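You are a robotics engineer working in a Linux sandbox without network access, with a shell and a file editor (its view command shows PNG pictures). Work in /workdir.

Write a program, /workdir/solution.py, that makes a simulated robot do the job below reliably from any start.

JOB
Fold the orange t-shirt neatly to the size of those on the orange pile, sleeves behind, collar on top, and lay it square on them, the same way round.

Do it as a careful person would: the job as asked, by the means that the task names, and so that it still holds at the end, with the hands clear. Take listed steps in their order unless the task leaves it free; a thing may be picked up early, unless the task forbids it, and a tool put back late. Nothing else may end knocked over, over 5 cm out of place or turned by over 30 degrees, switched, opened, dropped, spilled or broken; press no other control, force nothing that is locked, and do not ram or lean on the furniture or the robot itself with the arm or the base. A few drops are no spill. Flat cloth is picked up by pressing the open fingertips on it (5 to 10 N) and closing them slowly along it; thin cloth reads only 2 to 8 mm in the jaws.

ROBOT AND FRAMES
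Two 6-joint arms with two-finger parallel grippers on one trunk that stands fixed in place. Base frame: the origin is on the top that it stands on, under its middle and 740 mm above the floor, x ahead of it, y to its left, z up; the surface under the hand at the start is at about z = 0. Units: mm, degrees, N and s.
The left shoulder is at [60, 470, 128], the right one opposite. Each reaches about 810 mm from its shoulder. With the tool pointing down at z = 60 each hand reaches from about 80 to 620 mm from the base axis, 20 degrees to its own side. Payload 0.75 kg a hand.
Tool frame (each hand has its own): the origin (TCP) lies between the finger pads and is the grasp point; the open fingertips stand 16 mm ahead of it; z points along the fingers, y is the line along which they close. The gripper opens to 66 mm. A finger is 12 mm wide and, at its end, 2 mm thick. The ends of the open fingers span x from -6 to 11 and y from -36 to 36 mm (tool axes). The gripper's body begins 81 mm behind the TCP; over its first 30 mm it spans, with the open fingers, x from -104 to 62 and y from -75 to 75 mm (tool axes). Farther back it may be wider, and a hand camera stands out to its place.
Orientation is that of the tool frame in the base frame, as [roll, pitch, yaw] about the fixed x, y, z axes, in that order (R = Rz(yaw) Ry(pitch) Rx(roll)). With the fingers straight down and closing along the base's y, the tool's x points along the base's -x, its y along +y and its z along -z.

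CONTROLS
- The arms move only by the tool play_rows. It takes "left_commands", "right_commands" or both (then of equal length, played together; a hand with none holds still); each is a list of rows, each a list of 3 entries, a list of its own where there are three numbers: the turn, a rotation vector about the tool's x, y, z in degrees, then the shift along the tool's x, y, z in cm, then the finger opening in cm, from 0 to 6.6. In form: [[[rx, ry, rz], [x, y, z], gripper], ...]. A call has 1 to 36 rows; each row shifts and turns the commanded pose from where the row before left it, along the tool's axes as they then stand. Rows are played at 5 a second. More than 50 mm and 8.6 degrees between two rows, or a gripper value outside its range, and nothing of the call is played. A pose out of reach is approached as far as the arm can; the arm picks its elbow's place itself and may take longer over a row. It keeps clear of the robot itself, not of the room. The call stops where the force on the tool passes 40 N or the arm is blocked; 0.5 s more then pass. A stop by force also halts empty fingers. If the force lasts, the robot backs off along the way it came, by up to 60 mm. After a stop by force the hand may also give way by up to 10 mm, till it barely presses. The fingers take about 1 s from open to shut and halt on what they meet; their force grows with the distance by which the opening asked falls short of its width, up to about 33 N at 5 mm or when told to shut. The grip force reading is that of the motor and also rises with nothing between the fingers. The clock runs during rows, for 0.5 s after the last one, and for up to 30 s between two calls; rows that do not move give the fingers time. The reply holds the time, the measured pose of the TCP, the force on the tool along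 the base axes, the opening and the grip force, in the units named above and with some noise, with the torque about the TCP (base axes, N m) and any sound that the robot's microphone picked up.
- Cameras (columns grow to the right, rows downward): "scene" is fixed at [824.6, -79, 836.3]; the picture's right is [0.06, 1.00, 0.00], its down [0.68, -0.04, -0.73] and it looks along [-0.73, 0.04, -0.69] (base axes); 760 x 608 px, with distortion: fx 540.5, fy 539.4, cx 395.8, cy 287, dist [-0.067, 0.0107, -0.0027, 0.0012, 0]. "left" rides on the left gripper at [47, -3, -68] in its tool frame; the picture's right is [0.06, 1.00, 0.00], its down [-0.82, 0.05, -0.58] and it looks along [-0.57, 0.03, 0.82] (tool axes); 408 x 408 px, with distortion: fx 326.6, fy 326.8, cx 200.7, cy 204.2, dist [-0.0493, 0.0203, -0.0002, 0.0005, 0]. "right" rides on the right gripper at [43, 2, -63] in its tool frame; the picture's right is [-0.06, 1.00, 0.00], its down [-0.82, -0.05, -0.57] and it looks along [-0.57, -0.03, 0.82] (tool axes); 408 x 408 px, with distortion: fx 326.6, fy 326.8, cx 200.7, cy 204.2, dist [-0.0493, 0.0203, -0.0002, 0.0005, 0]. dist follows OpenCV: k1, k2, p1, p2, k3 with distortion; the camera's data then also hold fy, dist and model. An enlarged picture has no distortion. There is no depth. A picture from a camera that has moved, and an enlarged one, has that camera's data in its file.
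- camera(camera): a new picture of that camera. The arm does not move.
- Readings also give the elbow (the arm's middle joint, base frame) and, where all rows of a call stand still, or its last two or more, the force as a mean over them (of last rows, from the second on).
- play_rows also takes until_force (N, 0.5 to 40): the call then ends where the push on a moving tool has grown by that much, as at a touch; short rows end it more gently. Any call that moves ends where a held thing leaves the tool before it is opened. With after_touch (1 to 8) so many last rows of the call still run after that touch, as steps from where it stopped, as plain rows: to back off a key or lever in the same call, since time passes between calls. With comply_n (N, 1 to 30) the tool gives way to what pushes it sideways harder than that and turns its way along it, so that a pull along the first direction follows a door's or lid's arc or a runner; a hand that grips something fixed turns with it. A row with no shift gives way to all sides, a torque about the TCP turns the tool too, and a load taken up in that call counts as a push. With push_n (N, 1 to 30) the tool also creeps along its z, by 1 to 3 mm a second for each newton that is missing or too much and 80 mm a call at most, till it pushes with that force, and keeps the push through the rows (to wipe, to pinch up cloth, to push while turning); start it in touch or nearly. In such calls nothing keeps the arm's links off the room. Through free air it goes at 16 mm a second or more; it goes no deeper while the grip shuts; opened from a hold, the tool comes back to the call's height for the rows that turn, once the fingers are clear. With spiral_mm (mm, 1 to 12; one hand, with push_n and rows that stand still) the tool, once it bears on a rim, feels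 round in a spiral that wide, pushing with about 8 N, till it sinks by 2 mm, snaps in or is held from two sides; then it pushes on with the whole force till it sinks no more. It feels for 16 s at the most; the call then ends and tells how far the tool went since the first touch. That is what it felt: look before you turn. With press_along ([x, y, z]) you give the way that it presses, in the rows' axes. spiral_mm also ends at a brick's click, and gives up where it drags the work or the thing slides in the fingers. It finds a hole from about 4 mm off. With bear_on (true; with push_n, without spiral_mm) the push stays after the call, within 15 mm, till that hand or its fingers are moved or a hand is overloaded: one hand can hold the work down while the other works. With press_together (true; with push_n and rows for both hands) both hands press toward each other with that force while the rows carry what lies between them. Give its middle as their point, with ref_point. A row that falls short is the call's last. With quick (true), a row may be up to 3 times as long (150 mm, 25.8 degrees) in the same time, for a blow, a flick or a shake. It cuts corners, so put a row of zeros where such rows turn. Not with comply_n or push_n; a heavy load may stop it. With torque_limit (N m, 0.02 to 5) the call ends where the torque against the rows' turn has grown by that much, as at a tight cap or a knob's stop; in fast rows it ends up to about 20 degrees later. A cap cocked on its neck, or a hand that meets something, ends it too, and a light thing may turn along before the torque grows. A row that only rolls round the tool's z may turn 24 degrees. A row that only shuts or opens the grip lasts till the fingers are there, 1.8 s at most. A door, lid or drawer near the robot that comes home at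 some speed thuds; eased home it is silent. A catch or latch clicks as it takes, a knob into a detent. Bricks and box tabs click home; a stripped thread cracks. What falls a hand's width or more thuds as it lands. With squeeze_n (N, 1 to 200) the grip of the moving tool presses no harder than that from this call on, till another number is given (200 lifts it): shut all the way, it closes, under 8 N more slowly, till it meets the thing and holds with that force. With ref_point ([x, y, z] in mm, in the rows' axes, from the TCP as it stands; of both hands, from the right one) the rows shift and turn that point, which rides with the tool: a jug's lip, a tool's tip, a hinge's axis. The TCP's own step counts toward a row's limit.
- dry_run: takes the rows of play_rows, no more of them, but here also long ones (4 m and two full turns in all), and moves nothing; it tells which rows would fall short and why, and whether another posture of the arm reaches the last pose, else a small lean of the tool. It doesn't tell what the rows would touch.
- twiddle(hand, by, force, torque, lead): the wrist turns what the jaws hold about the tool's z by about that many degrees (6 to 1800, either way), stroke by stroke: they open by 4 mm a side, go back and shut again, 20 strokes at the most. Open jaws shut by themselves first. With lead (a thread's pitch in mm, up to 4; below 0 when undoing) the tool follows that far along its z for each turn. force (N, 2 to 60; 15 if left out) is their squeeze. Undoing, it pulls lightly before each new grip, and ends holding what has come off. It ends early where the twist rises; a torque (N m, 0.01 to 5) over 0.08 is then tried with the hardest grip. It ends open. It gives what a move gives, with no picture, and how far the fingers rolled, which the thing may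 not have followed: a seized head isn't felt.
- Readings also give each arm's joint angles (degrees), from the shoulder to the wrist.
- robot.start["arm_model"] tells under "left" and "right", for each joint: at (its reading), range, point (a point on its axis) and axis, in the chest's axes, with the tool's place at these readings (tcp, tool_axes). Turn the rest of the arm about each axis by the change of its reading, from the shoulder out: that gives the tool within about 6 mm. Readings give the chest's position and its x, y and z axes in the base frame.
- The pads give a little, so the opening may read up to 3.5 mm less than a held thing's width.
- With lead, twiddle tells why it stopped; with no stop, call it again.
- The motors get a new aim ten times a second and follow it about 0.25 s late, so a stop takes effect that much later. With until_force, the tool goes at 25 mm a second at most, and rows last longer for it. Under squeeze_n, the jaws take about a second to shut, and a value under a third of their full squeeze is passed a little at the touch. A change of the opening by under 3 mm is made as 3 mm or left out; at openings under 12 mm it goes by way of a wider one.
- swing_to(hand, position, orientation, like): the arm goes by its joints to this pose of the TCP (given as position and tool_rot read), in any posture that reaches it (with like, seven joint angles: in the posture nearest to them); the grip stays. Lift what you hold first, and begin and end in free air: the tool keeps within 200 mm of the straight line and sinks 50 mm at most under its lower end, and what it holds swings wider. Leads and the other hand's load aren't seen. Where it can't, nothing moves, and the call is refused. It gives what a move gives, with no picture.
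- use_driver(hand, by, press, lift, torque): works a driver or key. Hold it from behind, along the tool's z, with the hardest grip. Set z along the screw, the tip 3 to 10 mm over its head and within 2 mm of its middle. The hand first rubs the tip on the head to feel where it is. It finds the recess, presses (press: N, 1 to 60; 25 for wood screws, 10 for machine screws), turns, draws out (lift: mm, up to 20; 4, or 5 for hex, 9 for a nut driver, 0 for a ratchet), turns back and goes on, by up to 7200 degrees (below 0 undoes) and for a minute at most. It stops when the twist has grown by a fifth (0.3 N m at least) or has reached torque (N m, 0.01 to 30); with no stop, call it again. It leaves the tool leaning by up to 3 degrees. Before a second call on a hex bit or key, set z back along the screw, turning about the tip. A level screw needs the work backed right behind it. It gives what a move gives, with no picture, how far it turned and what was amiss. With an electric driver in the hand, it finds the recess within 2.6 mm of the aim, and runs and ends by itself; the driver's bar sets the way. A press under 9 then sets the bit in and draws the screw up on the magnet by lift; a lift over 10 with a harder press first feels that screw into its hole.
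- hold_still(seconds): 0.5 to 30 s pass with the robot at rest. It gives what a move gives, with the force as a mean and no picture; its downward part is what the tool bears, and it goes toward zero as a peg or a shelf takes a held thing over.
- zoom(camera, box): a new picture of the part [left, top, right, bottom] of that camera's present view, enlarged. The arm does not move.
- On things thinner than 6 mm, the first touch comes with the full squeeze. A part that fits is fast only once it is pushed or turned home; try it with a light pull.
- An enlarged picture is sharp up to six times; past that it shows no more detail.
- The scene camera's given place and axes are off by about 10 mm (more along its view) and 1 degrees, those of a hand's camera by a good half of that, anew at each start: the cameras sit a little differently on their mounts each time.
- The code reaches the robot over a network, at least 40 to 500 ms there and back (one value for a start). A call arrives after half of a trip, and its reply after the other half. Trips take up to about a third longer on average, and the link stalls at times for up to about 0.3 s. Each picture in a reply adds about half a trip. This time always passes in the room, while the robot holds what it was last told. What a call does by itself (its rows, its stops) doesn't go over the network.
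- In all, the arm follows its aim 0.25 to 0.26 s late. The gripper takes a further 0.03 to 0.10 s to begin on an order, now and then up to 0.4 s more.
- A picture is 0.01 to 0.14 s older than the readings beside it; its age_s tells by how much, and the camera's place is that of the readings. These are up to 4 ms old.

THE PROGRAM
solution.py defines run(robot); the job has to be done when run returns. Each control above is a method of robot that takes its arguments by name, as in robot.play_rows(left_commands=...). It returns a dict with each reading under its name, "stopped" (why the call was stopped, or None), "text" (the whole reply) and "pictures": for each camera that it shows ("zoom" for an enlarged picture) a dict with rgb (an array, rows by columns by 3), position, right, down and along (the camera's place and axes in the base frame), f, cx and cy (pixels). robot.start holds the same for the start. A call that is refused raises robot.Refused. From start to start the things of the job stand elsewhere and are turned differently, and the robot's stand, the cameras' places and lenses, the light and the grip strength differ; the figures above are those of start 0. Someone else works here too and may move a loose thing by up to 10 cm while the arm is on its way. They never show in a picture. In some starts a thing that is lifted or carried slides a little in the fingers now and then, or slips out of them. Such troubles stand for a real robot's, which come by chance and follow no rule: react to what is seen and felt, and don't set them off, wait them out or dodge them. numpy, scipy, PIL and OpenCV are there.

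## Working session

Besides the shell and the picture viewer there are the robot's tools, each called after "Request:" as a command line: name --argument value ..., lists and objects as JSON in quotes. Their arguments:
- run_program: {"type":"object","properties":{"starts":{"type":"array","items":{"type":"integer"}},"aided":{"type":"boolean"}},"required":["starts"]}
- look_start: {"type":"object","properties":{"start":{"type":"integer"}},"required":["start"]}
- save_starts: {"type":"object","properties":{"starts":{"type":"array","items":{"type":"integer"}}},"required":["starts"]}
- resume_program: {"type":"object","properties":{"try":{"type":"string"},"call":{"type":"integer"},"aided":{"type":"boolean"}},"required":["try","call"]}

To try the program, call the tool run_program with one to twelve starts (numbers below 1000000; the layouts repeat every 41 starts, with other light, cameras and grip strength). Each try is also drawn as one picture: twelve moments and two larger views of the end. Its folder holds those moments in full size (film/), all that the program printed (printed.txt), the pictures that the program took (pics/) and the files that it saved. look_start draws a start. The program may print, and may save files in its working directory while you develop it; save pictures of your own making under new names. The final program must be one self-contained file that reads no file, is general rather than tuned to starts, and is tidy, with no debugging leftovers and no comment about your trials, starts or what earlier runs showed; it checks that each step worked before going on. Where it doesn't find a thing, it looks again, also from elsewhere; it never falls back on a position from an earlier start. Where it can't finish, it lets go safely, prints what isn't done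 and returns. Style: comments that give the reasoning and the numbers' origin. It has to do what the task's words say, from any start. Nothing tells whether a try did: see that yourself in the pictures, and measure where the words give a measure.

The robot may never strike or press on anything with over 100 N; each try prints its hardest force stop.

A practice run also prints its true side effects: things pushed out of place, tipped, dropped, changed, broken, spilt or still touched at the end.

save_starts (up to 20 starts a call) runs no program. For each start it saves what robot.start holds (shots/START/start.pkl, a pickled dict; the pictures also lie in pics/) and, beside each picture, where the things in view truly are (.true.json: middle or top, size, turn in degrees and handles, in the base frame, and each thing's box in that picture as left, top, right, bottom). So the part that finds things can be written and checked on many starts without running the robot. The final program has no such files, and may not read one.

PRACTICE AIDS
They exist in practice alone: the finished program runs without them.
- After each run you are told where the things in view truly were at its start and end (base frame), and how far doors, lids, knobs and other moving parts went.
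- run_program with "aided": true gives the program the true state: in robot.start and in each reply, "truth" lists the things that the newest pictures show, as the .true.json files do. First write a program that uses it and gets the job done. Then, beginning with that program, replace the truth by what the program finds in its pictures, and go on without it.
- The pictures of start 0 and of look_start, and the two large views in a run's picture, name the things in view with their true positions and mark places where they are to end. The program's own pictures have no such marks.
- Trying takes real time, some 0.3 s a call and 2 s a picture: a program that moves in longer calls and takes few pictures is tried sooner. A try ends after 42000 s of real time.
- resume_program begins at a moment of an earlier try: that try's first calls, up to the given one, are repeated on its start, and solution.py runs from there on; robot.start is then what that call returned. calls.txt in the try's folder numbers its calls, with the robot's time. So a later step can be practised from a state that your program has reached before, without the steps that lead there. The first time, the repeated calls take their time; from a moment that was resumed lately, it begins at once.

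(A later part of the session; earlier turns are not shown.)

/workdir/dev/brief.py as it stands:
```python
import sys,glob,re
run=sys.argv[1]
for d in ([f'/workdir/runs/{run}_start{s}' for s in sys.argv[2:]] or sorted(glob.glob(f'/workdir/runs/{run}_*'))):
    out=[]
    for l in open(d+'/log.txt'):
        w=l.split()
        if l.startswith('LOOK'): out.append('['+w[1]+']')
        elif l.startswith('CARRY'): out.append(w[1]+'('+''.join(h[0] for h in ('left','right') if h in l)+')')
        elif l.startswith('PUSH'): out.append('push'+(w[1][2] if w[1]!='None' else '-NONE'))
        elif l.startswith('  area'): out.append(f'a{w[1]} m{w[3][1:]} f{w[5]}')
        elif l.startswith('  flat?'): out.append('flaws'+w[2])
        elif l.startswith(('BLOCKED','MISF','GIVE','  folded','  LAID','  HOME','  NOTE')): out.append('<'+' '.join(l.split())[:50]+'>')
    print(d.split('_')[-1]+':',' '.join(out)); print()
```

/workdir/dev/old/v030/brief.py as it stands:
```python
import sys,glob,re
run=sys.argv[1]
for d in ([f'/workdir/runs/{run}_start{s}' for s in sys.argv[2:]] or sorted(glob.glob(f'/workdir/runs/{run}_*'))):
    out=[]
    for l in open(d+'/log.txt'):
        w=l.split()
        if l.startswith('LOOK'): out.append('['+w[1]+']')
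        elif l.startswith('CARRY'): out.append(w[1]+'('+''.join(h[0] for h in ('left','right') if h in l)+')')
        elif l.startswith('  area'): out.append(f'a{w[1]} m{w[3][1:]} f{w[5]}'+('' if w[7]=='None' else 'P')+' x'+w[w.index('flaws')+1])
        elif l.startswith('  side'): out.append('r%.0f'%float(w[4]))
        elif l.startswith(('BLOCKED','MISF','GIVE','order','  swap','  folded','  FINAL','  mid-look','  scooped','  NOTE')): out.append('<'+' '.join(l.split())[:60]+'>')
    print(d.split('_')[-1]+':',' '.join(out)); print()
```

```bash
cd /workdir/dev; python brief.py 034 | fold -w 230; for s in 6 7 19 21; do echo "== $s"; grep -E "^LOOK|  side|grips|shoulders|MISF|BLOCKED" ../runs/034_start$s/log.txt | grep -v " pile " | cut -c1-200 | grep -A14 -m1 "  side" ; done
```

```text
start10: [1] a30 m.54 f1 hang(r) [2] a47 m.65 f-1 hang(r) [3] a66 m.78 f-1 hang(r) [4] a70 m.84 f1 ends(lr) [5] a90 m.93 f1 cuffs(lr) [6] a102 m.95 f-1 hem(lr) [7] flaws2 side-1(lr) [8] side+1(lr) [9] cross(lr) [10] <folded 172 x 
211 sticks 4 square 0.94 flaw 0.56 [ > [11] [12] pushl [13] pushl [14] transfer(lr) [15] <LAID flaw 0.54 169 x 204 sticks 4 [ 5. -1.3] 2.2> pushr [16] pushl [17] pushl [18] pushl [19] <HOME 0.95 [ 347.1 398.3 -155. ] [ 342. 380. -
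151.3>

start13: [1] a29 m.47 f1 hang(r) [2] a39 m.55 f1 hang(r) [3] a50 m.69 f-1 hang(r) [4] a59 m.70 f-1 ends(lr) [5] a51 m.64 f-1 ends(lr) [6] a61 m.69 f-1 ends(lr) [7] a67 m.71 f-1 ends(lr) [8] hang(l) [9] a44 m.58 f1 ends(lr) [10] a9
1 m.90 f1 cuffs(lr) [11] a103 m.92 f-1 hem(lr) [12] flaws3 side+1(lr) [13] side-1(lr) [14] cross(lr) [15] <folded 182 x 210 sticks 5 square 0.90 flaw 0.33 [ > [16] [17] pushl [18] pushl [19] transfer(lr) [20] <LAID flaw 0.36 182 x
 205 sticks 6 [ 2.1 -1.3] -0.9> pushr [21] pushl [22] pushl [23] pushl [24] pushl [25] <HOME 0.43 [ 410.9 429.7 -174.6] [ 419.4 428.7 -174>

start15: [1] a30 m.47 f1 hang(l) [2] a52 m.70 f-1 hang(r) [3] a52 m.71 f1 hang(r) [4] a45 m.63 f1 hang(r) [5] a41 m.57 f-1 ends(lr) [6] a104 m.93 f1 cuffs(lr) [7] a107 m.95 f-1 hem(lr) [8] flaws3 side+1(lr) [9] side-1(lr) [10] cro
ss(lr) [11] <folded 178 x 213 sticks 4 square 0.93 flaw 0.44 [ > [12] [13] pushl [14] pushl [15] transfer(lr) [16] <LAID flaw 0.39 175 x 230 sticks 4 [-0.4 -4.4] 3.1> pushr [17] pushl [18] pushl [19] pushl [20] pushl [21] pushl [2
2] pushl [23] pushl [24] <HOME 0.54 [ 358.4 447.8 -178.9] [ 348.4 449.1 -174>

start16: [1] [2] pushl [3] pushl [4] a30 m.54 f1 hang(r) [5] a48 m.66 f1 hang(r) [6] a56 m.69 f1 ends(lr) [7] a77 m.89 f-1 cuffs(lr) [8] a110 m.96 f-1 hem(lr) [9] flaws5 side-1(lr) [10] side+1(lr) [11] cross(lr) [12] <folded 178 x
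 205 sticks 3 square 0.95 flaw 0.56 [ > [13] pushl [14] pushl [15] transfer(lr) [16] <LAID flaw 0.63 182 x 210 sticks 4 [10.2 2.7] 1.9> pushr [17] pushl [18] pushl [19] pushl [20] <HOME 0.65 [380.4 284.6 173.6] [388.6 274.6 177.6]
>

start18: [1] a29 m.55 f-1 hang(r) [2] a46 m.63 f1 hang(r) [3] a37 m.54 f1 ends(lr) [4] a104 m.94 f1 cuffs(lr) [5] a108 m.96 f-1 hem(lr) [6] flaws-0 side+1(lr) [7] side-1(lr) [8] cross(lr) [9] <folded 166 x 209 sticks 6 square 0.92
 flaw 0.50 [ > [10] [11] pushl [12] pushl [13] pushl [14] transfer(lr) [15] <LAID flaw 0.55 168 x 207 sticks 4 [ 6.8 -6.7] 3.1> pushr [16] pushl [17] pushl [18] <HOME 1.20 [339.3 405.5 178. ] [ 339.2 400.3 -171.3>

start19: [1] [2] pushr [3] pushr [4] pushr [5] pushr [6] a30 m.47 f1 hang(l) [7] a46 m.63 f-1 hang(l) [8] a46 m.62 f-1 hang(l) [9] a45 m.61 f-1 hang(l) [10] a50 m.70 f1 ends(lr) [11] a46 m.60 f-1 ends(lr) [12] a47 m.62 f1 ends(lr)
 [13] a48 m.64 f1 ends(lr) [14] hang(l) [15] a56 m.74 f-1 hang(l) [16] a52 m.70 f-1 hang(l) [17] a52 m.70 f1 hang(l) [18] a43 m.62 f1 hang(l) [19] a53 m.68 f1 ends(lr) [20] a59 m.70 f-1 ends(lr) [21] a82 m.90 f-1 cuffs(lr) [22] a1
04 m.93 f-1 across(lr) [23] a92 m.86 f-1 hem(lr) [24] flaws5 side+1(lr) [25] side-1(lr) [26] cross(lr) <BLOCKED no cloth in the fingers> [27] cross(lr) <BLOCKED no cloth in the fingers> [28] cross(lr) [29] <MISFOLDED> a36 m.60 f-1
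 hang(l) [30] a41 m.61 f1 <GIVE UP too many tries> pushr [31] pushr [32] pushr [33] pushr [34] <HOME 0.70 [ 141. -208.2 28.4] [ 133.9 -212.5 34.8]>

start21: [1] a30 m.57 f1 hang(r) [2] a44 m.61 f1 hang(r) [3] a47 m.63 f-1 ends(lr) [4] a95 m.95 f1 cuffs(lr) [5] a108 m.94 f-1 hem(lr) [6] flaws4 side+1(lr) [7] side-1(lr) [8] cross(lr) [9] <MISFOLDED> a34 m.58 f-1 hang(r) [10] a4
4 m.61 f1 hang(r) [11] a51 m.69 f-1 ends(lr) [12] a59 m.70 f1 ends(lr) [13] a61 m.72 f-1 ends(lr) [14] a64 m.72 f-1 ends(lr) [15] hang(r) [16] a48 m.64 f1 ends(lr) [17] a43 m.59 f-1 ends(lr) [18] a45 m.61 f1 ends(lr) [19] a43 m.59
 f1 ends(lr) [20] hang(r) [21] a47 m.61 f-1 ends(lr) [22] a48 m.64 f1 ends(lr) [23] a49 m.63 f1 ends(lr) [24] a47 m.62 f1 ends(lr) [25] <GIVE UP too many tries>

start25: [1] [2] pushr [3] pushr [4] pushr [5] pushr [6] a30 m.47 f1 hang(l) [7] a46 m.61 f1 hang(l) [8] a57 m.73 f-1 ends(lr) [9] a101 m.93 f-1 cuffs(lr) [10] a114 m.96 f-1 across(lr) [11] a99 m.90 f-1 hem(lr) [12] flaws1 side+1(
lr) [13] side-1(lr) [14] cross(lr) [15] <folded 199 x 212 sticks 7 square 0.90 flaw 0.82 [ > [16] pushr [17] pushr [18] transfer(lr) [19] <LAID flaw 0.91 190 x 214 sticks 17 [5.5 5.6] 1.9> pushr [20] pushl [21] pushl [22] pushr [2
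3] pushl [24] pushl [25] <HOME 0.88 [ 141.7 -203.1 -3.8] [ 157. -211.8 -6.2]>

start3: [1] [2] a30 m.56 f1 hang(r) [3] a43 m.61 f1 hang(r) [4] a46 m.63 f-1 ends(lr) [5] a76 m.88 f-1 cuffs(lr) [6] a106 m.97 f-1 hem(lr) [7] flaws2 side-1(lr) [8] side+1(lr) [9] cross(lr) [10] <folded 178 x 208 sticks 4 square 0
.94 flaw 0.46 [ > [11] [12] pushl [13] pushl [14] pushl [15] transfer(lr) [16] <LAID flaw 0.64 175 x 207 sticks 6 [ 5.8 -9.3] 2.9> pushr [17] pushl [18] pushr [19] pushl [20] <HOME 1.22 [301. 364.9 154.2] [325.2 366.9 161.3]>

start4: [1] [2] pushl [3] pushl [4] a30 m.46 f1 hang(r) [5] a52 m.67 f1 hang(r) [6] a46 m.63 f-1 ends(lr) [7] a68 m.80 f1 ends(lr) [8] a92 m.95 f1 cuffs(lr) [9] a104 m.95 f-1 hem(lr) [10] flaws4 side+1(lr) [11] side-1(lr) [12] cro
ss(lr) [13] <folded 171 x 207 sticks 9 square 0.93 flaw 0.68 [ > [14] pushl [15] pushl [16] transfer(lr) [17] <LAID flaw 0.74 170 x 212 sticks 5 [14.1 -3.6] 3.8> pushr [18] pushl [19] <HOME 1.03 [402. 335. 179.9] [ 419.8 345.2 -17
7. ]>

start6: [1] [2] pushr [3] a30 m.57 f1 hang(l) [4] a46 m.62 f-1 hang(l) [5] a49 m.65 f1 ends(lr) [6] a76 m.87 f-1 ends(lr) [7] a102 m.95 f-1 cuffs(lr) [8] a108 m.96 f-1 across(lr) [9] a96 m.91 f-1 hem(lr) [10] flaws9 side-1(lr) [11
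] side+1(lr) [12] cross(lr) [13] <MISFOLDED> a36 m.60 f-1 hang(l) [14] a46 m.69 f1 hang(l) [15] a54 m.71 f1 ends(lr) [16] a73 m.86 f1 ends(lr) [17] a102 m.95 f-1 cuffs(lr) [18] a113 m.94 f-1 across(lr) [19] a94 m.89 f-1 hem(lr) [2
0] flaws4 side-1(lr) [21] side+1(lr) [22] cross(lr) [23] <MISFOLDED> a37 m.62 f1 hang(l) [24] a39 m.60 f-1 hang(l) [25] a53 m.68 f-1 ends(lr) [26] a64 m.71 f-1 ends(lr) [27] a76 m.82 f-1 <GIVE UP too many tries> pushr [28] pushr [
29] <HOME 0.87 [ 156.9 -276. -18.4] [ 162.5 -260.7 -26.>

start7: [1] [2] pushr [3] pushl [4] pushr [5] pushr [6] pushr [7] a29 m.45 f1 hang(l) [8] a44 m.58 f1 hang(l) [9] a56 m.72 f-1 ends(lr) [10] a103 m.94 f-1 cuffs(lr) [11] a111 m.97 f-1 across(lr) [12] a94 m.86 f-1 hem(lr) [13] flaw
s5 side+1(lr) [14] side-1(lr) [15] cross(lr) [16] <MISFOLDED> a34 m.60 f-1 hang(l) [17] a46 m.62 f1 hang(l) [18] a50 m.66 f1 ends(lr) [19] a84 m.96 f1 ends(lr) [20] a97 m.96 f-1 cuffs(lr) [21] a112 m.94 f-1 across(lr) [22] a94 m.8
9 f-1 hem(lr) [23] flaws-1 side+1(lr) [24] side-1(lr) [25] cross(lr) [26] <MISFOLDED> a40 m.61 f1 hang(l) [27] a36 m.53 f1 hang(l) [28] a62 m.75 f1 ends(lr) [29] a53 m.67 f1 ends(lr) [30] a106 m.97 f1 cuffs(lr) [31] a110 m.97 f-1 
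<GIVE UP too many tries> push-NONE <HOME 17.15 [ 182. -182.8 11.8] [ 390.8 -388.8 166.> <GIVE UP the pile is not back in its place>

== 6
  side -1 hem_x 19 [137.1   0.3] 3.1 over [ 66.  65.  66.  66.  66.  67.  66.  67.  66.  65.  66.  65.  71.  71.  72.  71.  70.  71.  70.  69. 106. 109. 104. 109. 109. 107. 106. 102. 100.]
  grips [[ 19.  154.   38. ]
LOOK 11 side-1 3 t 544.2 03:01 [([351.0, 28.0, 7.0], 31.0, 0.7)]
  side -1 hem_x 34 [121.1 -13.4] 2.7 over [-27. -26. -27. -22. -19. -16. -13. -11.  -9.  -8.  -6.   1.  -2.  -1.   0.   3.   1.   3.   4.   6.   4.   4.   7.   6.   7.  12.  11.  12.]
  side 1 hem_x 44 [121.1 -13.4] 2.7 over [ 80.  75.  74.  74.  73.  74.  73.  74.  73.  72.  81.  80.  82.  80.  82.  81.  82.  83.  82. 106. 114. 113. 111. 109. 110. 109. 109.]
  grips [[ 44.  160.   26.2]
LOOK 12 side+1 2 t 589.0 03:05 [([348.0, 3.0, 9.0], 36.0, 0.49)]
  side 1 hem_x 46 [118.2 -13.3] 3.5 over [-32. -31. -28. -23. -21. -16. -15. -12. -10.  -8.   3.   3.   5.   5.   7.   8.   6.   7.   8.   7.   8.   9.   7.   8.   8.   6.   7.]
  shoulders [np.float64(240.0), np.float64(213.0)] [118.2 -12.4] 3.0066600509408627 [array([ 54.,  75.,  87.,  90.,  93.,  95., 103.]), array([73., 85., 86., 87., 88., 99., 99.])]
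LOOK 13 cross 2 t 628.4 03:08 [([209.0, -10.0, 15.0], 45.0, 0.27)]
MISFOLDED
LOOK 14 hang 2 t 667.6 03:15 [([477.0, 324.0, 16.0], 61.0, 0.31)]
LOOK 15 hang 2 t 708.5 03:20 [([436.0, 161.0, 14.0], 42.0, 0.38)]
LOOK 16 ends 3 t 747.5 03:25 [([401.0, 57.0, 7.0], 32.0, 0.52)]
LOOK 17 ends 2 t 781.9 03:28 [([385.0, 108.0, 5.0], 21.0, 0.68)]
== 7
  side 1 hem_x 25 [132.6  -2. ] 0.0 over [ 72.  73.  71.  70.  69.  68.  67.  67.  67.  65.  65.  65.  72.  72.  72.  71.  71.  73.  72.  72.  76. 101. 113. 115. 112. 110. 110. 109. 109.]
  grips [[ 25. 163.  34.]
LOOK 14 side+1 3 t 565.5 03:04 [([342.0, -20.0, 7.0], 36.0, 0.68)]
  side 1 hem_x 66 [122.    3.5] 1.3 over [-35. -33. -32. -33. -25. -20. -15. -11.   1.   1.   3.   5.   5.   5.   5.   6.   5.   5.   6.   5.   5.   4.   6.   7.   6.   6.]
  side -1 hem_x 24 [122.    3.5] 1.3 over [ 74.  77.  74.  74.  72.  72.  70.  70.  70.  70.  68.  67.  76.  76.  76.  75.  76.  76.  75.  76.  92.  95.  99. 101. 103. 103. 101.  99.  98.]
  grips [[ 24.  163.   26.5]
LOOK 15 side-1 2 t 597.2 03:07 [([336.0, 0.0, 9.0], 35.0, 0.48)]
  side -1 hem_x 38 [112.3   3.5] -0.7 over [-20. -21. -22. -20. -21. -19. -16. -15. -12. -13. -12.  -2.  -0.   1.   3.   5.   3.   3.   5.   4.   4.   4.   3.   2.   4.   5.   5.   7.]
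  shoulders [np.float64(228.0), np.float64(219.0)] [112.4   9.2] -1.084586542615651 [array([58., 77., 89., 92., 93., 98., 99.]), array([71., 80., 90., 91., 93., 97., 96.])]
LOOK 16 cross 2 t 633.1 03:10 [([186.0, 7.0, 17.0], 50.0, 0.25)]
MISFOLDED
LOOK 17 hang 3 t 677.4 03:17 [([481.0, 314.0, 15.0], 55.0, 0.32)]
LOOK 18 hang 2 t 719.9 03:23 [([417.0, 156.0, 13.0], 40.0, 0.36)]
LOOK 19 ends 3 t 760.4 03:27 [([475.0, -8.0, 6.0], 25.0, 0.57)]
LOOK 20 ends 3 t 805.6 03:31 [([405.0, 25.0, 5.0], 23.0, 0.66)]
== 19
  side 1 hem_x 40 [125.2 -10.7] 2.5 over [69. 72. 69. 68. 67. 67. 68. 67. 66. 66. 66. 73. 73. 72. 71. 72. 69. 69. 68. 66. 67. 71. 75. 77. 83. 83. 87. 86.]
  grips [[ 40.  160.   32.5]
LOOK 25 side+1 2 t 1175.1 04:03 [([355.0, -21.0, 6.0], 43.0, 0.73)]
  side 1 hem_x 43 [116.6 -13.3] 3.8 over [-38. -35. -34. -30. -24. -27. -24. -20. -17. -11.  -1.   2.   5.   8.  11.  12.  13.  17.  17.  18.  17.  17.  17.  20.  18.  19.  18.]
  side -1 hem_x 28 [116.6 -13.3] 3.8 over [ 82.  80.  80.  79.  79.  78.  78.  79.  79.  78.  79.  78.  87.  87.  86.  87.  87.  85.  86.  87. 129. 136. 144. 152. 160. 168. 170. 154. 140.]
  grips [[ 28.  157.   14.9]
LOOK 26 side-1 2 t 1219.6 04:06 [([344.0, 6.0, 9.0], 43.0, 0.48)]
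  side -1 hem_x 28 [105.2 -14.1] 2.6 over [-10.  -7.  -8.  -5.  -2.  -1.  -1.  -0.   0.   2.   3.   2.   9.  11.   9.   9.  10.   9.   9.   9.   6.   5.   3.   3.   2.   2.   1.   2.  -0.]
  shoulders [np.float64(223.0), np.float64(233.0)] [106.5 -27.1] 6.958397846912277 [array([68., 72., 86., 92., 90., 90., 88.]), array([66., 79., 85., 88., 88., 92., 93.])]
BLOCKED no cloth in the fingers
LOOK 27 cross 1 t 1254.9 04:08 [([353.0, 6.0, 9.0], 43.0, 0.49)]
  shoulders [np.float64(222.0), np.float64(228.0)] [106.6 -28. ] 6.7065498886398105 [array([73., 79., 84., 92., 90., 92., 94.]), array([67., 77., 83., 88., 90., 94., 99.])]
BLOCKED no cloth in the fingers
LOOK 28 cross 1 t 1288.8 04:10 [([356.0, 3.0, 9.0], 44.0, 0.49)]
  shoulders [np.float64(219.0), np.float64(232.0)] [106.3 -25.1] 5.9903899431694025 [array([67., 73., 82., 90., 91., 92., 95.]), array([65., 75., 82., 88., 89., 94., 99.])]
== 21
  side 1 hem_x 29 [130.   -3.7] 4.2 over [ 72.  74.  73.  73.  72.  71.  71.  70.  70.  69.  69.  68.  75.  75.  74.  74.  73.  73.  73.  73.  73.  81.  88.  90.  93.  97. 104. 110. 116.]
  grips [[ 29.  161.   30.4]
LOOK 7 side+1 3 t 385.1 02:55 [([352.0, -4.0, 6.0], 38.0, 0.71)]
  side 1 hem_x 23 [121.5   3.1] 4.5 over [-16. -15. -14. -14. -11. -10. -10.  -9.  -8.  -8.  -9.  -8.   0.   0.  -0.   0.   0.  -0.  -1.  -1.   1.  -1.   5.   5.   5.   4.   5.   5.   6.]
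  side -1 hem_x 18 [121.5   3.1] 4.5 over [ 74.  72.  73.  71.  72.  71.  69.  72.  71.  69.  70.  71.  77.  78.  79.  77.  78.  79.  77.  77.  78.  98. 116. 112. 112. 111. 110. 114. 115. 109.]
  grips [[ 18.  157.   30.2]
LOOK 8 side-1 3 t 425.4 02:59 [([342.0, 15.0, 8.0], 41.0, 0.49)]
  side -1 hem_x 25 [110.4   2.3] 3.5 over [ 6.  6.  3.  3.  3.  1.  1.  2.  2.  1.  1.  1. 10.  8.  8.  7.  8.  5.  4.  3.  3.  0.  2.  0.  1.  4.  3.  4.  5.]
  shoulders [np.float64(231.0), np.float64(223.0)] [111.   -5.7] 4.8407621818185795 [array([78., 82., 84., 86., 87., 89., 90.]), array([81., 85., 85., 84., 84., 91., 94.])]
LOOK 9 cross 2 t 471.4 03:04 [([191.0, 5.0, 14.0], 46.0, 0.26)]
MISFOLDED
LOOK 10 hang 1 t 510.4 03:12 [([424.0, -316.0, 18.0], 57.0, 0.3)]
LOOK 11 hang 2 t 550.0 03:18 [([401.0, -188.0, 14.0], 39.0, 0.35)]
LOOK 12 ends 3 t 596.1 03:22 [([478.0, -9.0, 12.0], 33.0, 0.42)]
LOOK 13 ends 2 t 634.0 03:26 [([473.0, -10.0, 10.0], 35.0, 0.43)]
```

```bash
cd /workdir/dev; OMP_NUM_THREADS=1 python big.py 1.0 200 5 034_start6:12,13,22,23 034_start7:15,16,25,26 034_start19:26,29 034_start21:8,9 034_start25:14,15 034_start13:15; cat p.py
```

```text
# ---------------------------------------------------------------------------
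# The pile
# ---------------------------------------------------------------------------

SMALLEST_GARMENT = 12000.0  # mm^2 of table that even a tight heap covers


def pieces(mask, neck=0):
    """The mask's garments, largest first, holes filled and parted where thinner than twice neck."""
    mask = ndimage.binary_fill_holes(mask)
    cores, count = ndimage.label(grown(mask, -neck) if neck else mask)
    nearest = ndimage.distance_transform_edt(cores == 0, return_distances=False, return_indices=True)
    owner = cores[tuple(nearest)] * mask
    found = []
    for number in np.nonzero(np.bincount(owner.ravel())[1:] * CELL**2 > SMALLEST_GARMENT)[0] + 1:
        found.append(largest(owner == number))
    return sorted(found, key=area, reverse=True)


def middle_of(mask):
    return GRID[mask].mean(0).astype(float)


def largest(mask):
    parts, _ = ndimage.label(mask)
    return parts == 1 + np.argmax(np.bincount(parts.ravel(), minlength=2)[1:])


def print_marks(table, mask):
    """The light and the dark part of the print on a garment."""
    inner = grown(mask, -6) & table.known & ~table.orange
    red, blue = table.colour[..., 0], table.colour[..., 2]
    cloth_red = np.median(red[mask & table.orange])
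    return [largest(grown(grown(inner & part, -2), 2)) for part in (blue > 0.7 * cloth_red, red < 0.7 * cloth_red)]


def print_place(table, mask):
    """The print's middle and its direction, from the light part to the dark one, or None."""
    light, dark = print_marks(table, mask)
    if area(light) < 400 or area(dark) < 100:
        return None
    return (middle_of(light) + middle_of(dark)) / 2, unit(middle_of(dark) - middle_of(light))


class Stack:
    """A folded shirt or a pile of them: a box with its collar toward up."""

    def __init__(self, centre, up, width, length, top):
        self.centre, self.up, self.width, self.length, self.top = centre, up, width, length, top

    @classmethod
    def around(cls, mask, up, top):
        """The box round a mask, squared to its long sides, which run roughly along up."""
        points = outline(mask)
        for _ in range(2):
            along, across = ((points - middle_of(mask)) @ np.array([up, left_of(up)]).T).T
            middle = np.abs(along) < 0.33 * np.ptp(along)
            slopes = [np.polyfit(along[middle & side], across[middle & side], 1)[0] for side in (across > 0, across < 0)]
            up = unit(up + np.mean(slopes) * left_of(up))
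        axes = np.array([up, left_of(up)])
        local = points @ axes.T
        low, high = np.percentile(local, [1, 99], axis=0)
        sides = local[np.abs(local[:, 0] - (low + high)[0] / 2) < 0.38 * (high - low)[0], 1]
        low[1], high[1] = (np.median(sides[beyond]) for beyond in (sides < sides.mean(), sides > sides.mean()))
        return cls((low + high) / 2 @ axes, up, (high - low)[1], (high - low)[0], top)

    def point(self, local):
        return self.centre + local @ np.array([self.up, left_of(self.up)])

    def local(self, points):
        return (points - self.centre) @ np.array([self.up, left_of(self.up)]).T

    def corners(self, margin=0.0):
        reach = np.array([self.up * (self.length / 2 + margin), left_of(self.up) * (self.width / 2 + margin)])
        return self.centre + np.array([[1, 1], [1, -1], [-1, -1], [-1, 1]]) @ reach

    def rim(self):
        """Points all round it, in its own axes."""
        steps = np.array([[a, b] for a in (-1, -0.4, 0.4, 1) for b in (-1, -0.4, 0.4, 1) if 1 in (abs(a), abs(b))])
        return steps * (self.length / 2, self.width / 2)

    def box(self, margin):
        return np.vstack([lifted(self.corners(margin), z) for z in (0.0, self.top)])

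    @property
    def pose(self):
        return np.r_[self.centre, heading(self.up)]

    def at(self, pose):
        return Stack(pose[:2], toward(pose[2]), self.width, self.length, self.top)


def hull_of(points):
    return polygon_mask(cv2.convexHull(np.float32(points))[:, 0])


def box_round(mask, top=75.0):
    """The smallest box round a garment, as high as a heap; None if there is no mask."""
    if mask is None:
        return None
    centre, (length, width), angle = cv2.minAreaRect(outline(mask).astype(np.float32))
    return Stack(np.array(centre), toward(angle), width, length, top)


def squareness(mask):
    return area(mask) / np.prod(cv2.minAreaRect(outline(mask).astype(np.float32))[1])


def printed_stack(table, mask):
    """The folded shirt that mask shows, or None. The print's dark part lies nearer to the collar."""
    found = print_place(table, mask)
    return Stack.around(mask, found[1], table.z) if found and squareness(mask) > 0.8 else None


def sticking_out(stack, mask):
    return (np.abs(stack.local(outline(mask))) - (stack.length / 2, stack.width / 2)).max()


def find_pile(table):
    """The pile and the other garments on a map."""
    garments = sorted(pieces(table.orange, neck=35), key=squareness, reverse=True)
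    for number, mask in enumerate(garments):
        if pile := printed_stack(table, mask):
            return pile, garments[:number] + garments[number + 1:]
    return None, garments
```

View /tmp/a.png

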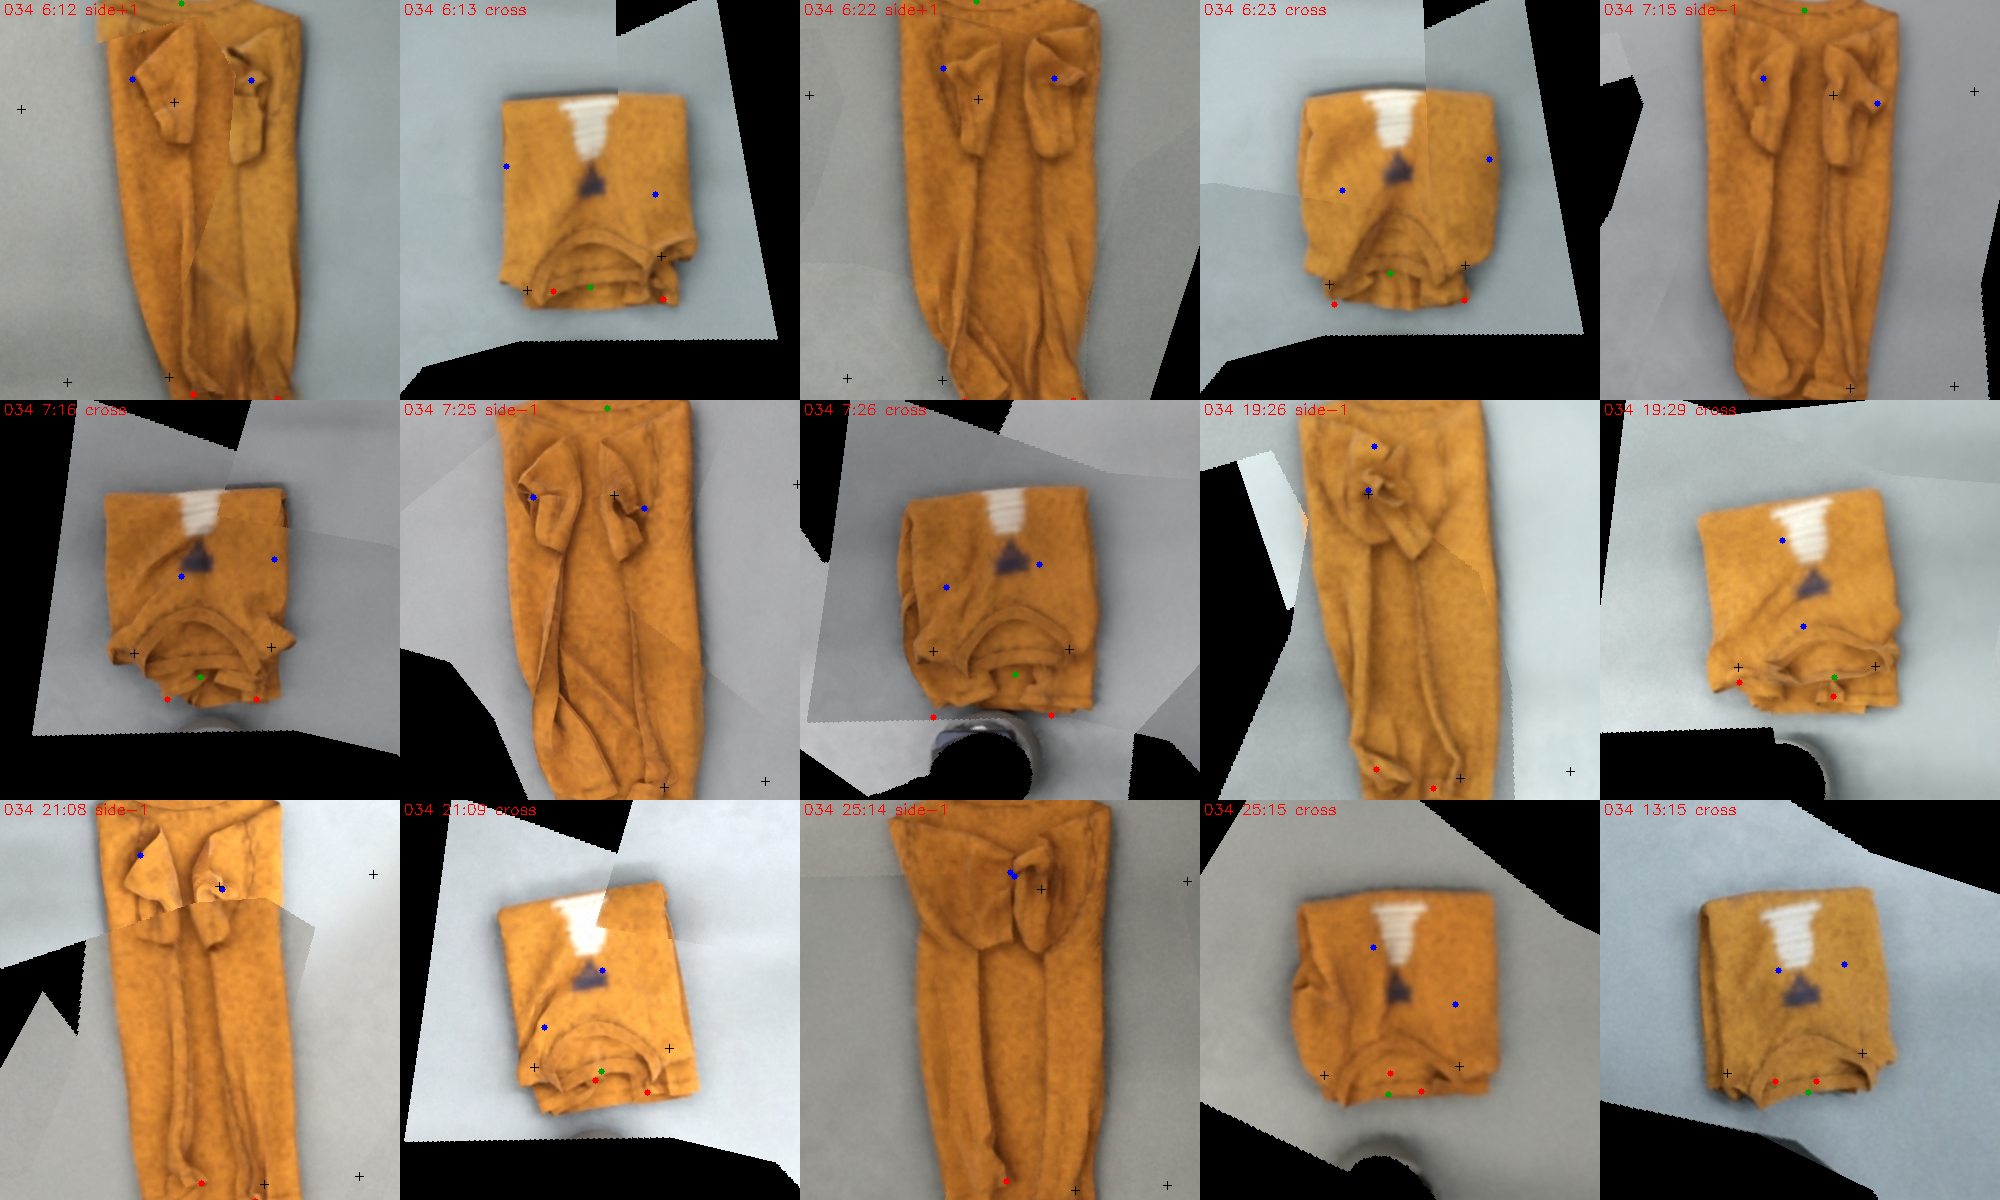

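```bash
cd /workdir/dev; OMP_NUM_THREADS=1 python big.py 0.75 180 4 034_start3:10,20 034_start4:13,19 034_start10:10,19 034_start13:15,25 034_start15:11,24 034_start16:12,20 034_start18:9,18 034_start25:15,25; ls ../runs/034_start3 ../runs/034_start3/film
```

```text
../runs/034_start3:
calls.txt
film
film.png
log.txt
look01.pkl
look02.pkl
look03.pkl
look04.pkl
look05.pkl
look06.pkl
look07.pkl
look08.pkl
look09.pkl
look10.pkl
look11.pkl
look12.pkl
look13.pkl
look14.pkl
look15.pkl
look16.pkl
look17.pkl
look18.pkl
look19.pkl
look20.pkl
pics
printed.txt
solution.py

../runs/034_start3/film:
00_0s.png
01_32s.png
02_62s.png
03_99s.png
04_135s.png
05_198s.png
06_250s.png
07_352s.png
08_441s.png
09_608s.png
10_719s.png
11_807s.png
```

View /tmp/a.png

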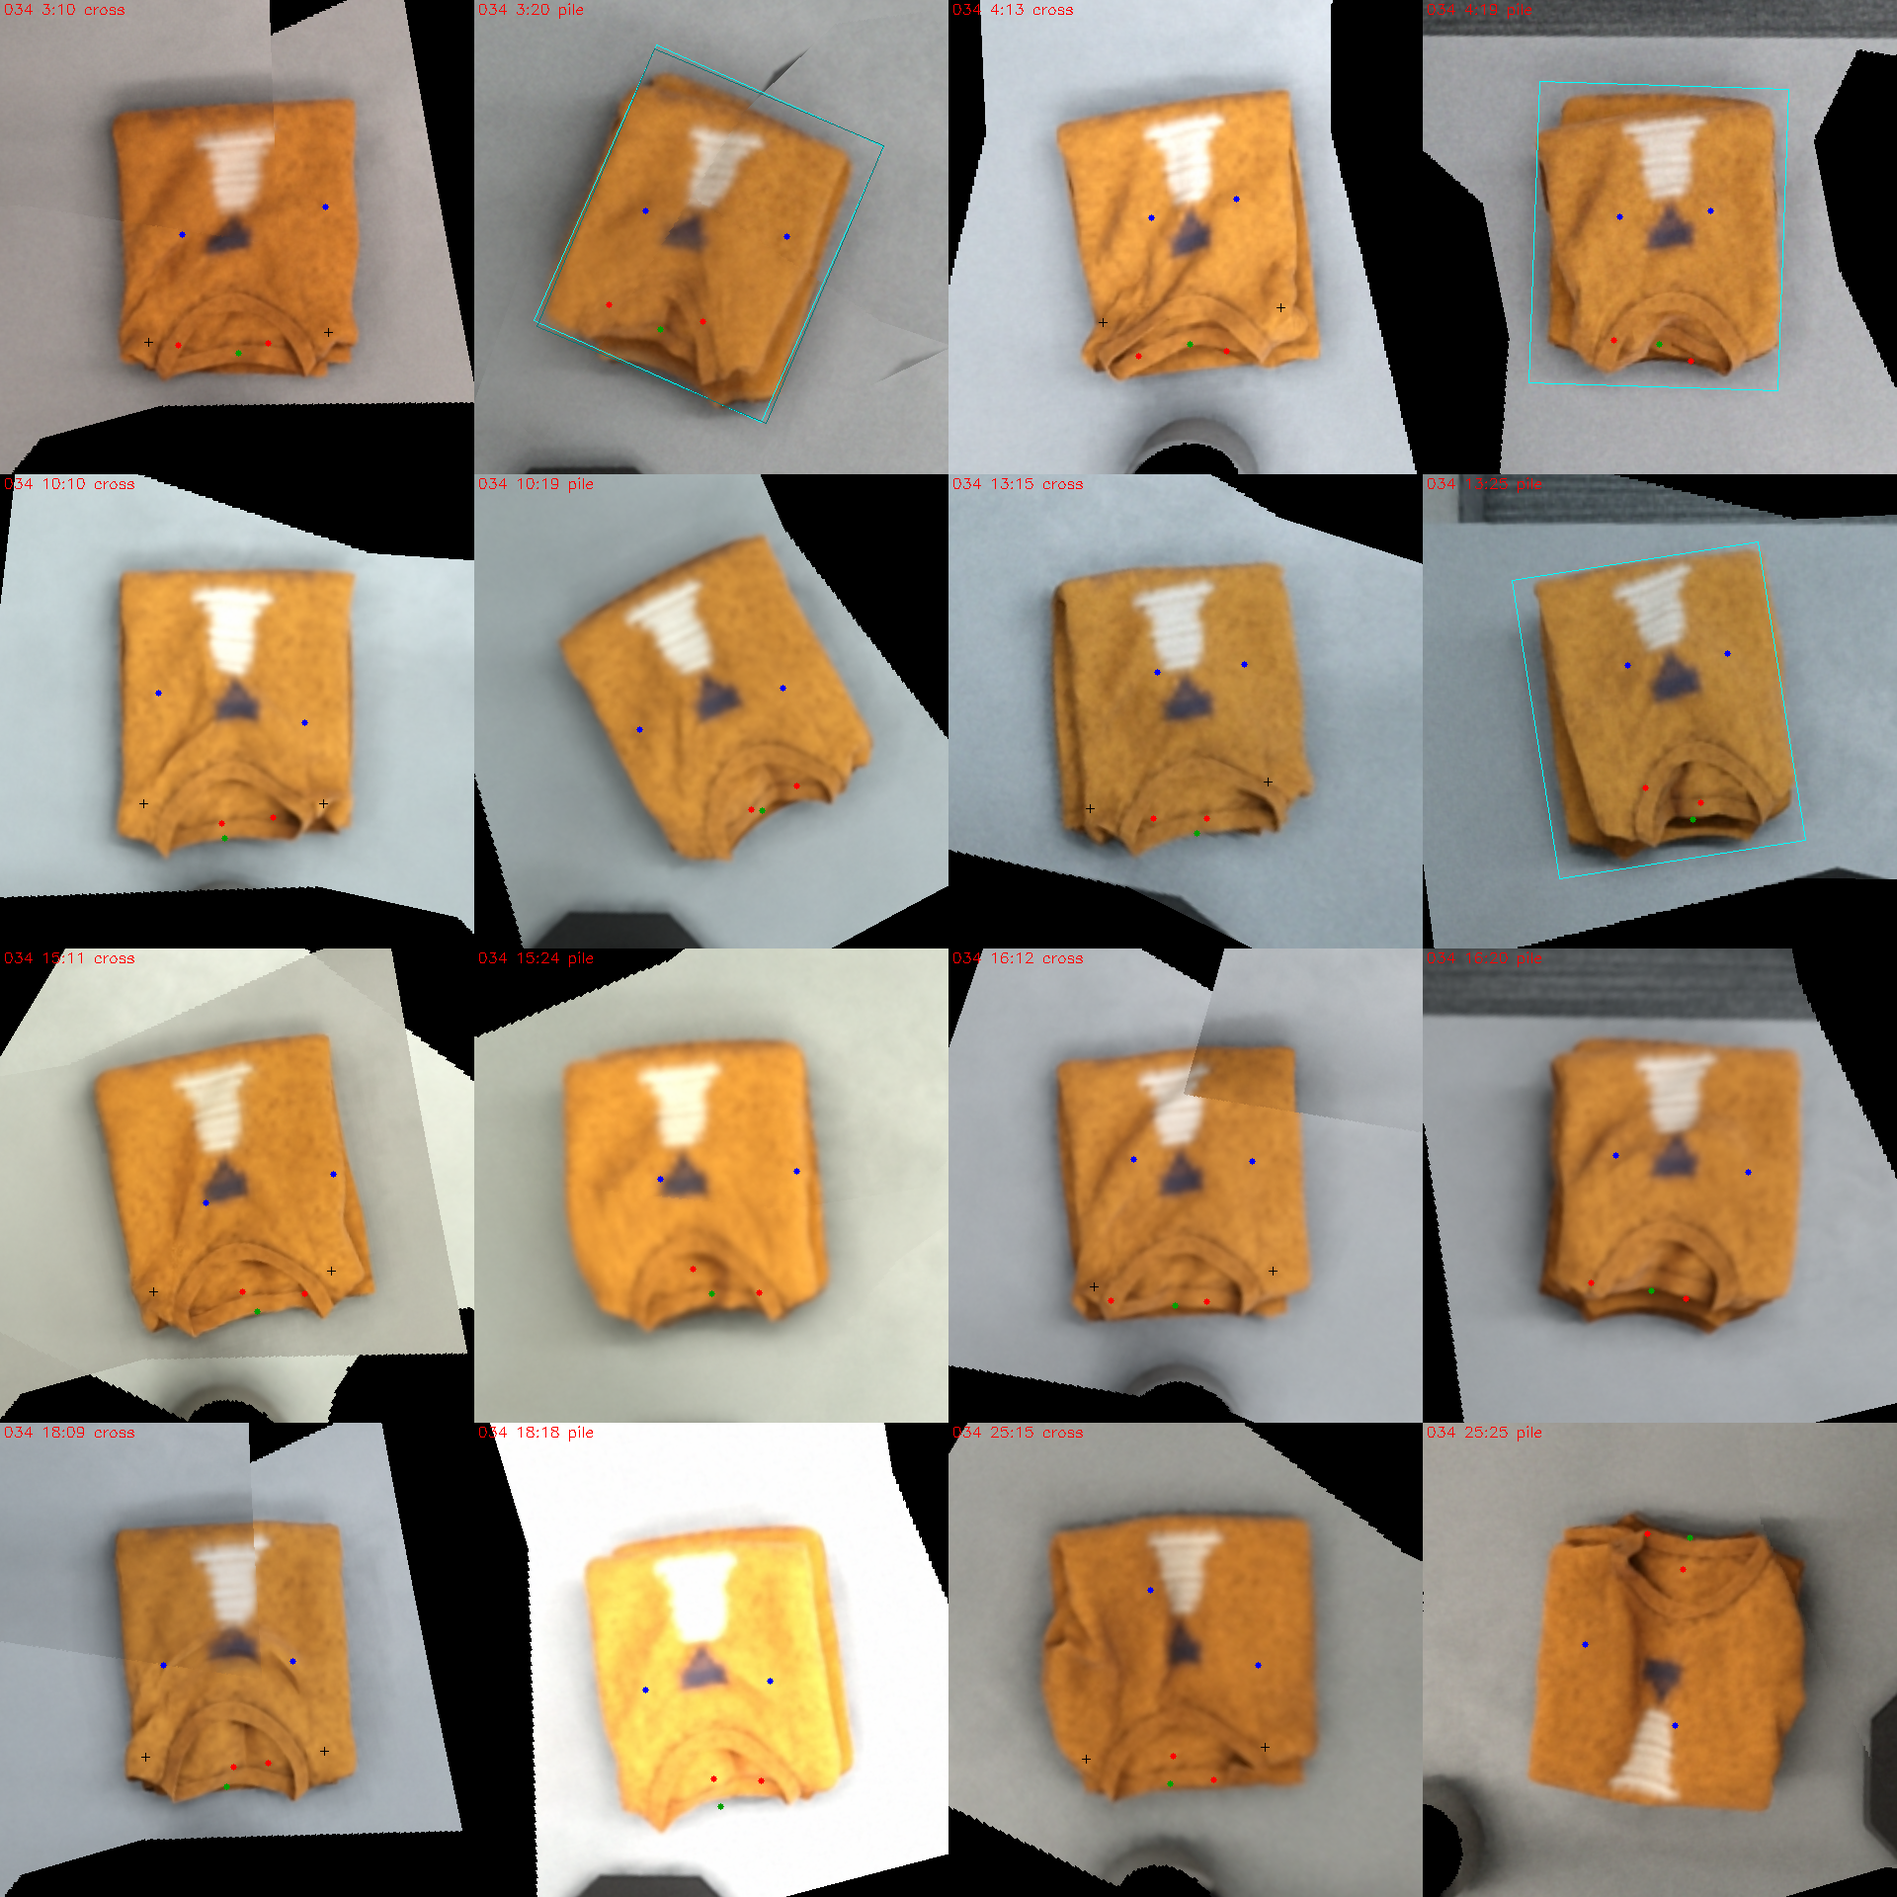

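```bash
cd /workdir/dev; OMP_NUM_THREADS=1 python big.py 0.7 170 4 034_start3:15,16,17,18,19,20 034_start25:19,20,21,22,23,24; cat ../runs/034_start3/printed.txt | tail -20; grep -E "PUSH|CARRY transfer|seen|^pile" ../runs/034_start3/log.txt | cut -c1-250
```

```text
pile [300.7 366.7 154.4] 181 x 225 edge 584.0 [array([304., 364., 153.]), array([310., 366., 151.])]
  seen [298.2 365.8 153.8] 177 x 218 expected [300.7 366.7 154.4]
pile [298.2 365.8 153.8] 177 x 218 edge 584.0 [array([304., 364., 153.]), array([310., 366., 151.])]
  seen [300.9 364.9 154. ] 176 x 224 expected [298.2 365.8 153.8]
pile [300.9 364.9 154. ] 176 x 224 edge 584.0 []
  seen [301.  364.9 154.2] 176 x 223 expected [300.9 364.9 154. ]
pile [301.  364.9 154.2] 176 x 223 edge 584.0 [array([304., 364., 153.])]
PUSH ['left'] 4.5 s
  seen [255.1 221.1 177.8] 179 x 218 expected [264.  234.7 174.2]
pile [255.1 221.1 177.8] 176 x 223 edge 584.0 []
PUSH ['left'] 0.0 s
  seen [449.2 212.  179.6] 176 x 218 expected [439.  214.1 177.8]
pile [449.2 212.  179.6] 176 x 223 edge 584.0 [array([455., 208., 178.]), array([448., 216., 177.])]
PUSH ['left'] 0.0 s
  seen [ 447.6   89.6 -177.3] 176 x 219 expected [448.4 100.  179.6]
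pile [ 447.6   89.6 -177.3] 176 x 223 edge 584.0 [array([ 453.,   87., -178.])]
CARRY transfer 0.10 {'right': (array([ 156.5,  -92.7,   25.4, -179.1]), array([ 409.2,   50.6,   73. , -177.3])), 'left': (array([ 153.6,   92.7,   25.4, -359.1]), array([ 405.7,  125.9,   73. , -357.3]))}
pile [ 441.4   98.7 -174.4] 176 x 223 edge 584.0 [array([ 453.,   87., -178.]), array([ 444.,   89., -179.])]
PUSH ['right'] 2.2 s
  seen [449.4 219.8 171.6] 178 x 209 expected [432.3 210.1 173.6]
pile [449.4 219.8 171.6] 176 x 223 edge 584.0 [array([455., 209., 170.]), array([449., 221., 170.])]
PUSH ['left'] 0.0 s
  seen [319.1  22.4 120.5] 187 x 209 expected [322.8  34.8 119.6]
pile [319.1  22.4 120.5] 176 x 223 edge 584.0 []
PUSH ['right'] 0.0 s
  seen [219.3 234.2 120.4] 181 x 202 expected [201.2 222.2 120.5]
pile [219.3 234.2 120.4] 176 x 223 edge 584.0 []
PUSH ['left'] 0.0 s
  seen [325.2 366.9 161.3] 182 x 226 expected [319.2 355.  160.4]
pile [325.2 366.9 161.3] 176 x 223 edge 584.0 [array([331., 360., 156.]), array([329., 359., 157.])]
```

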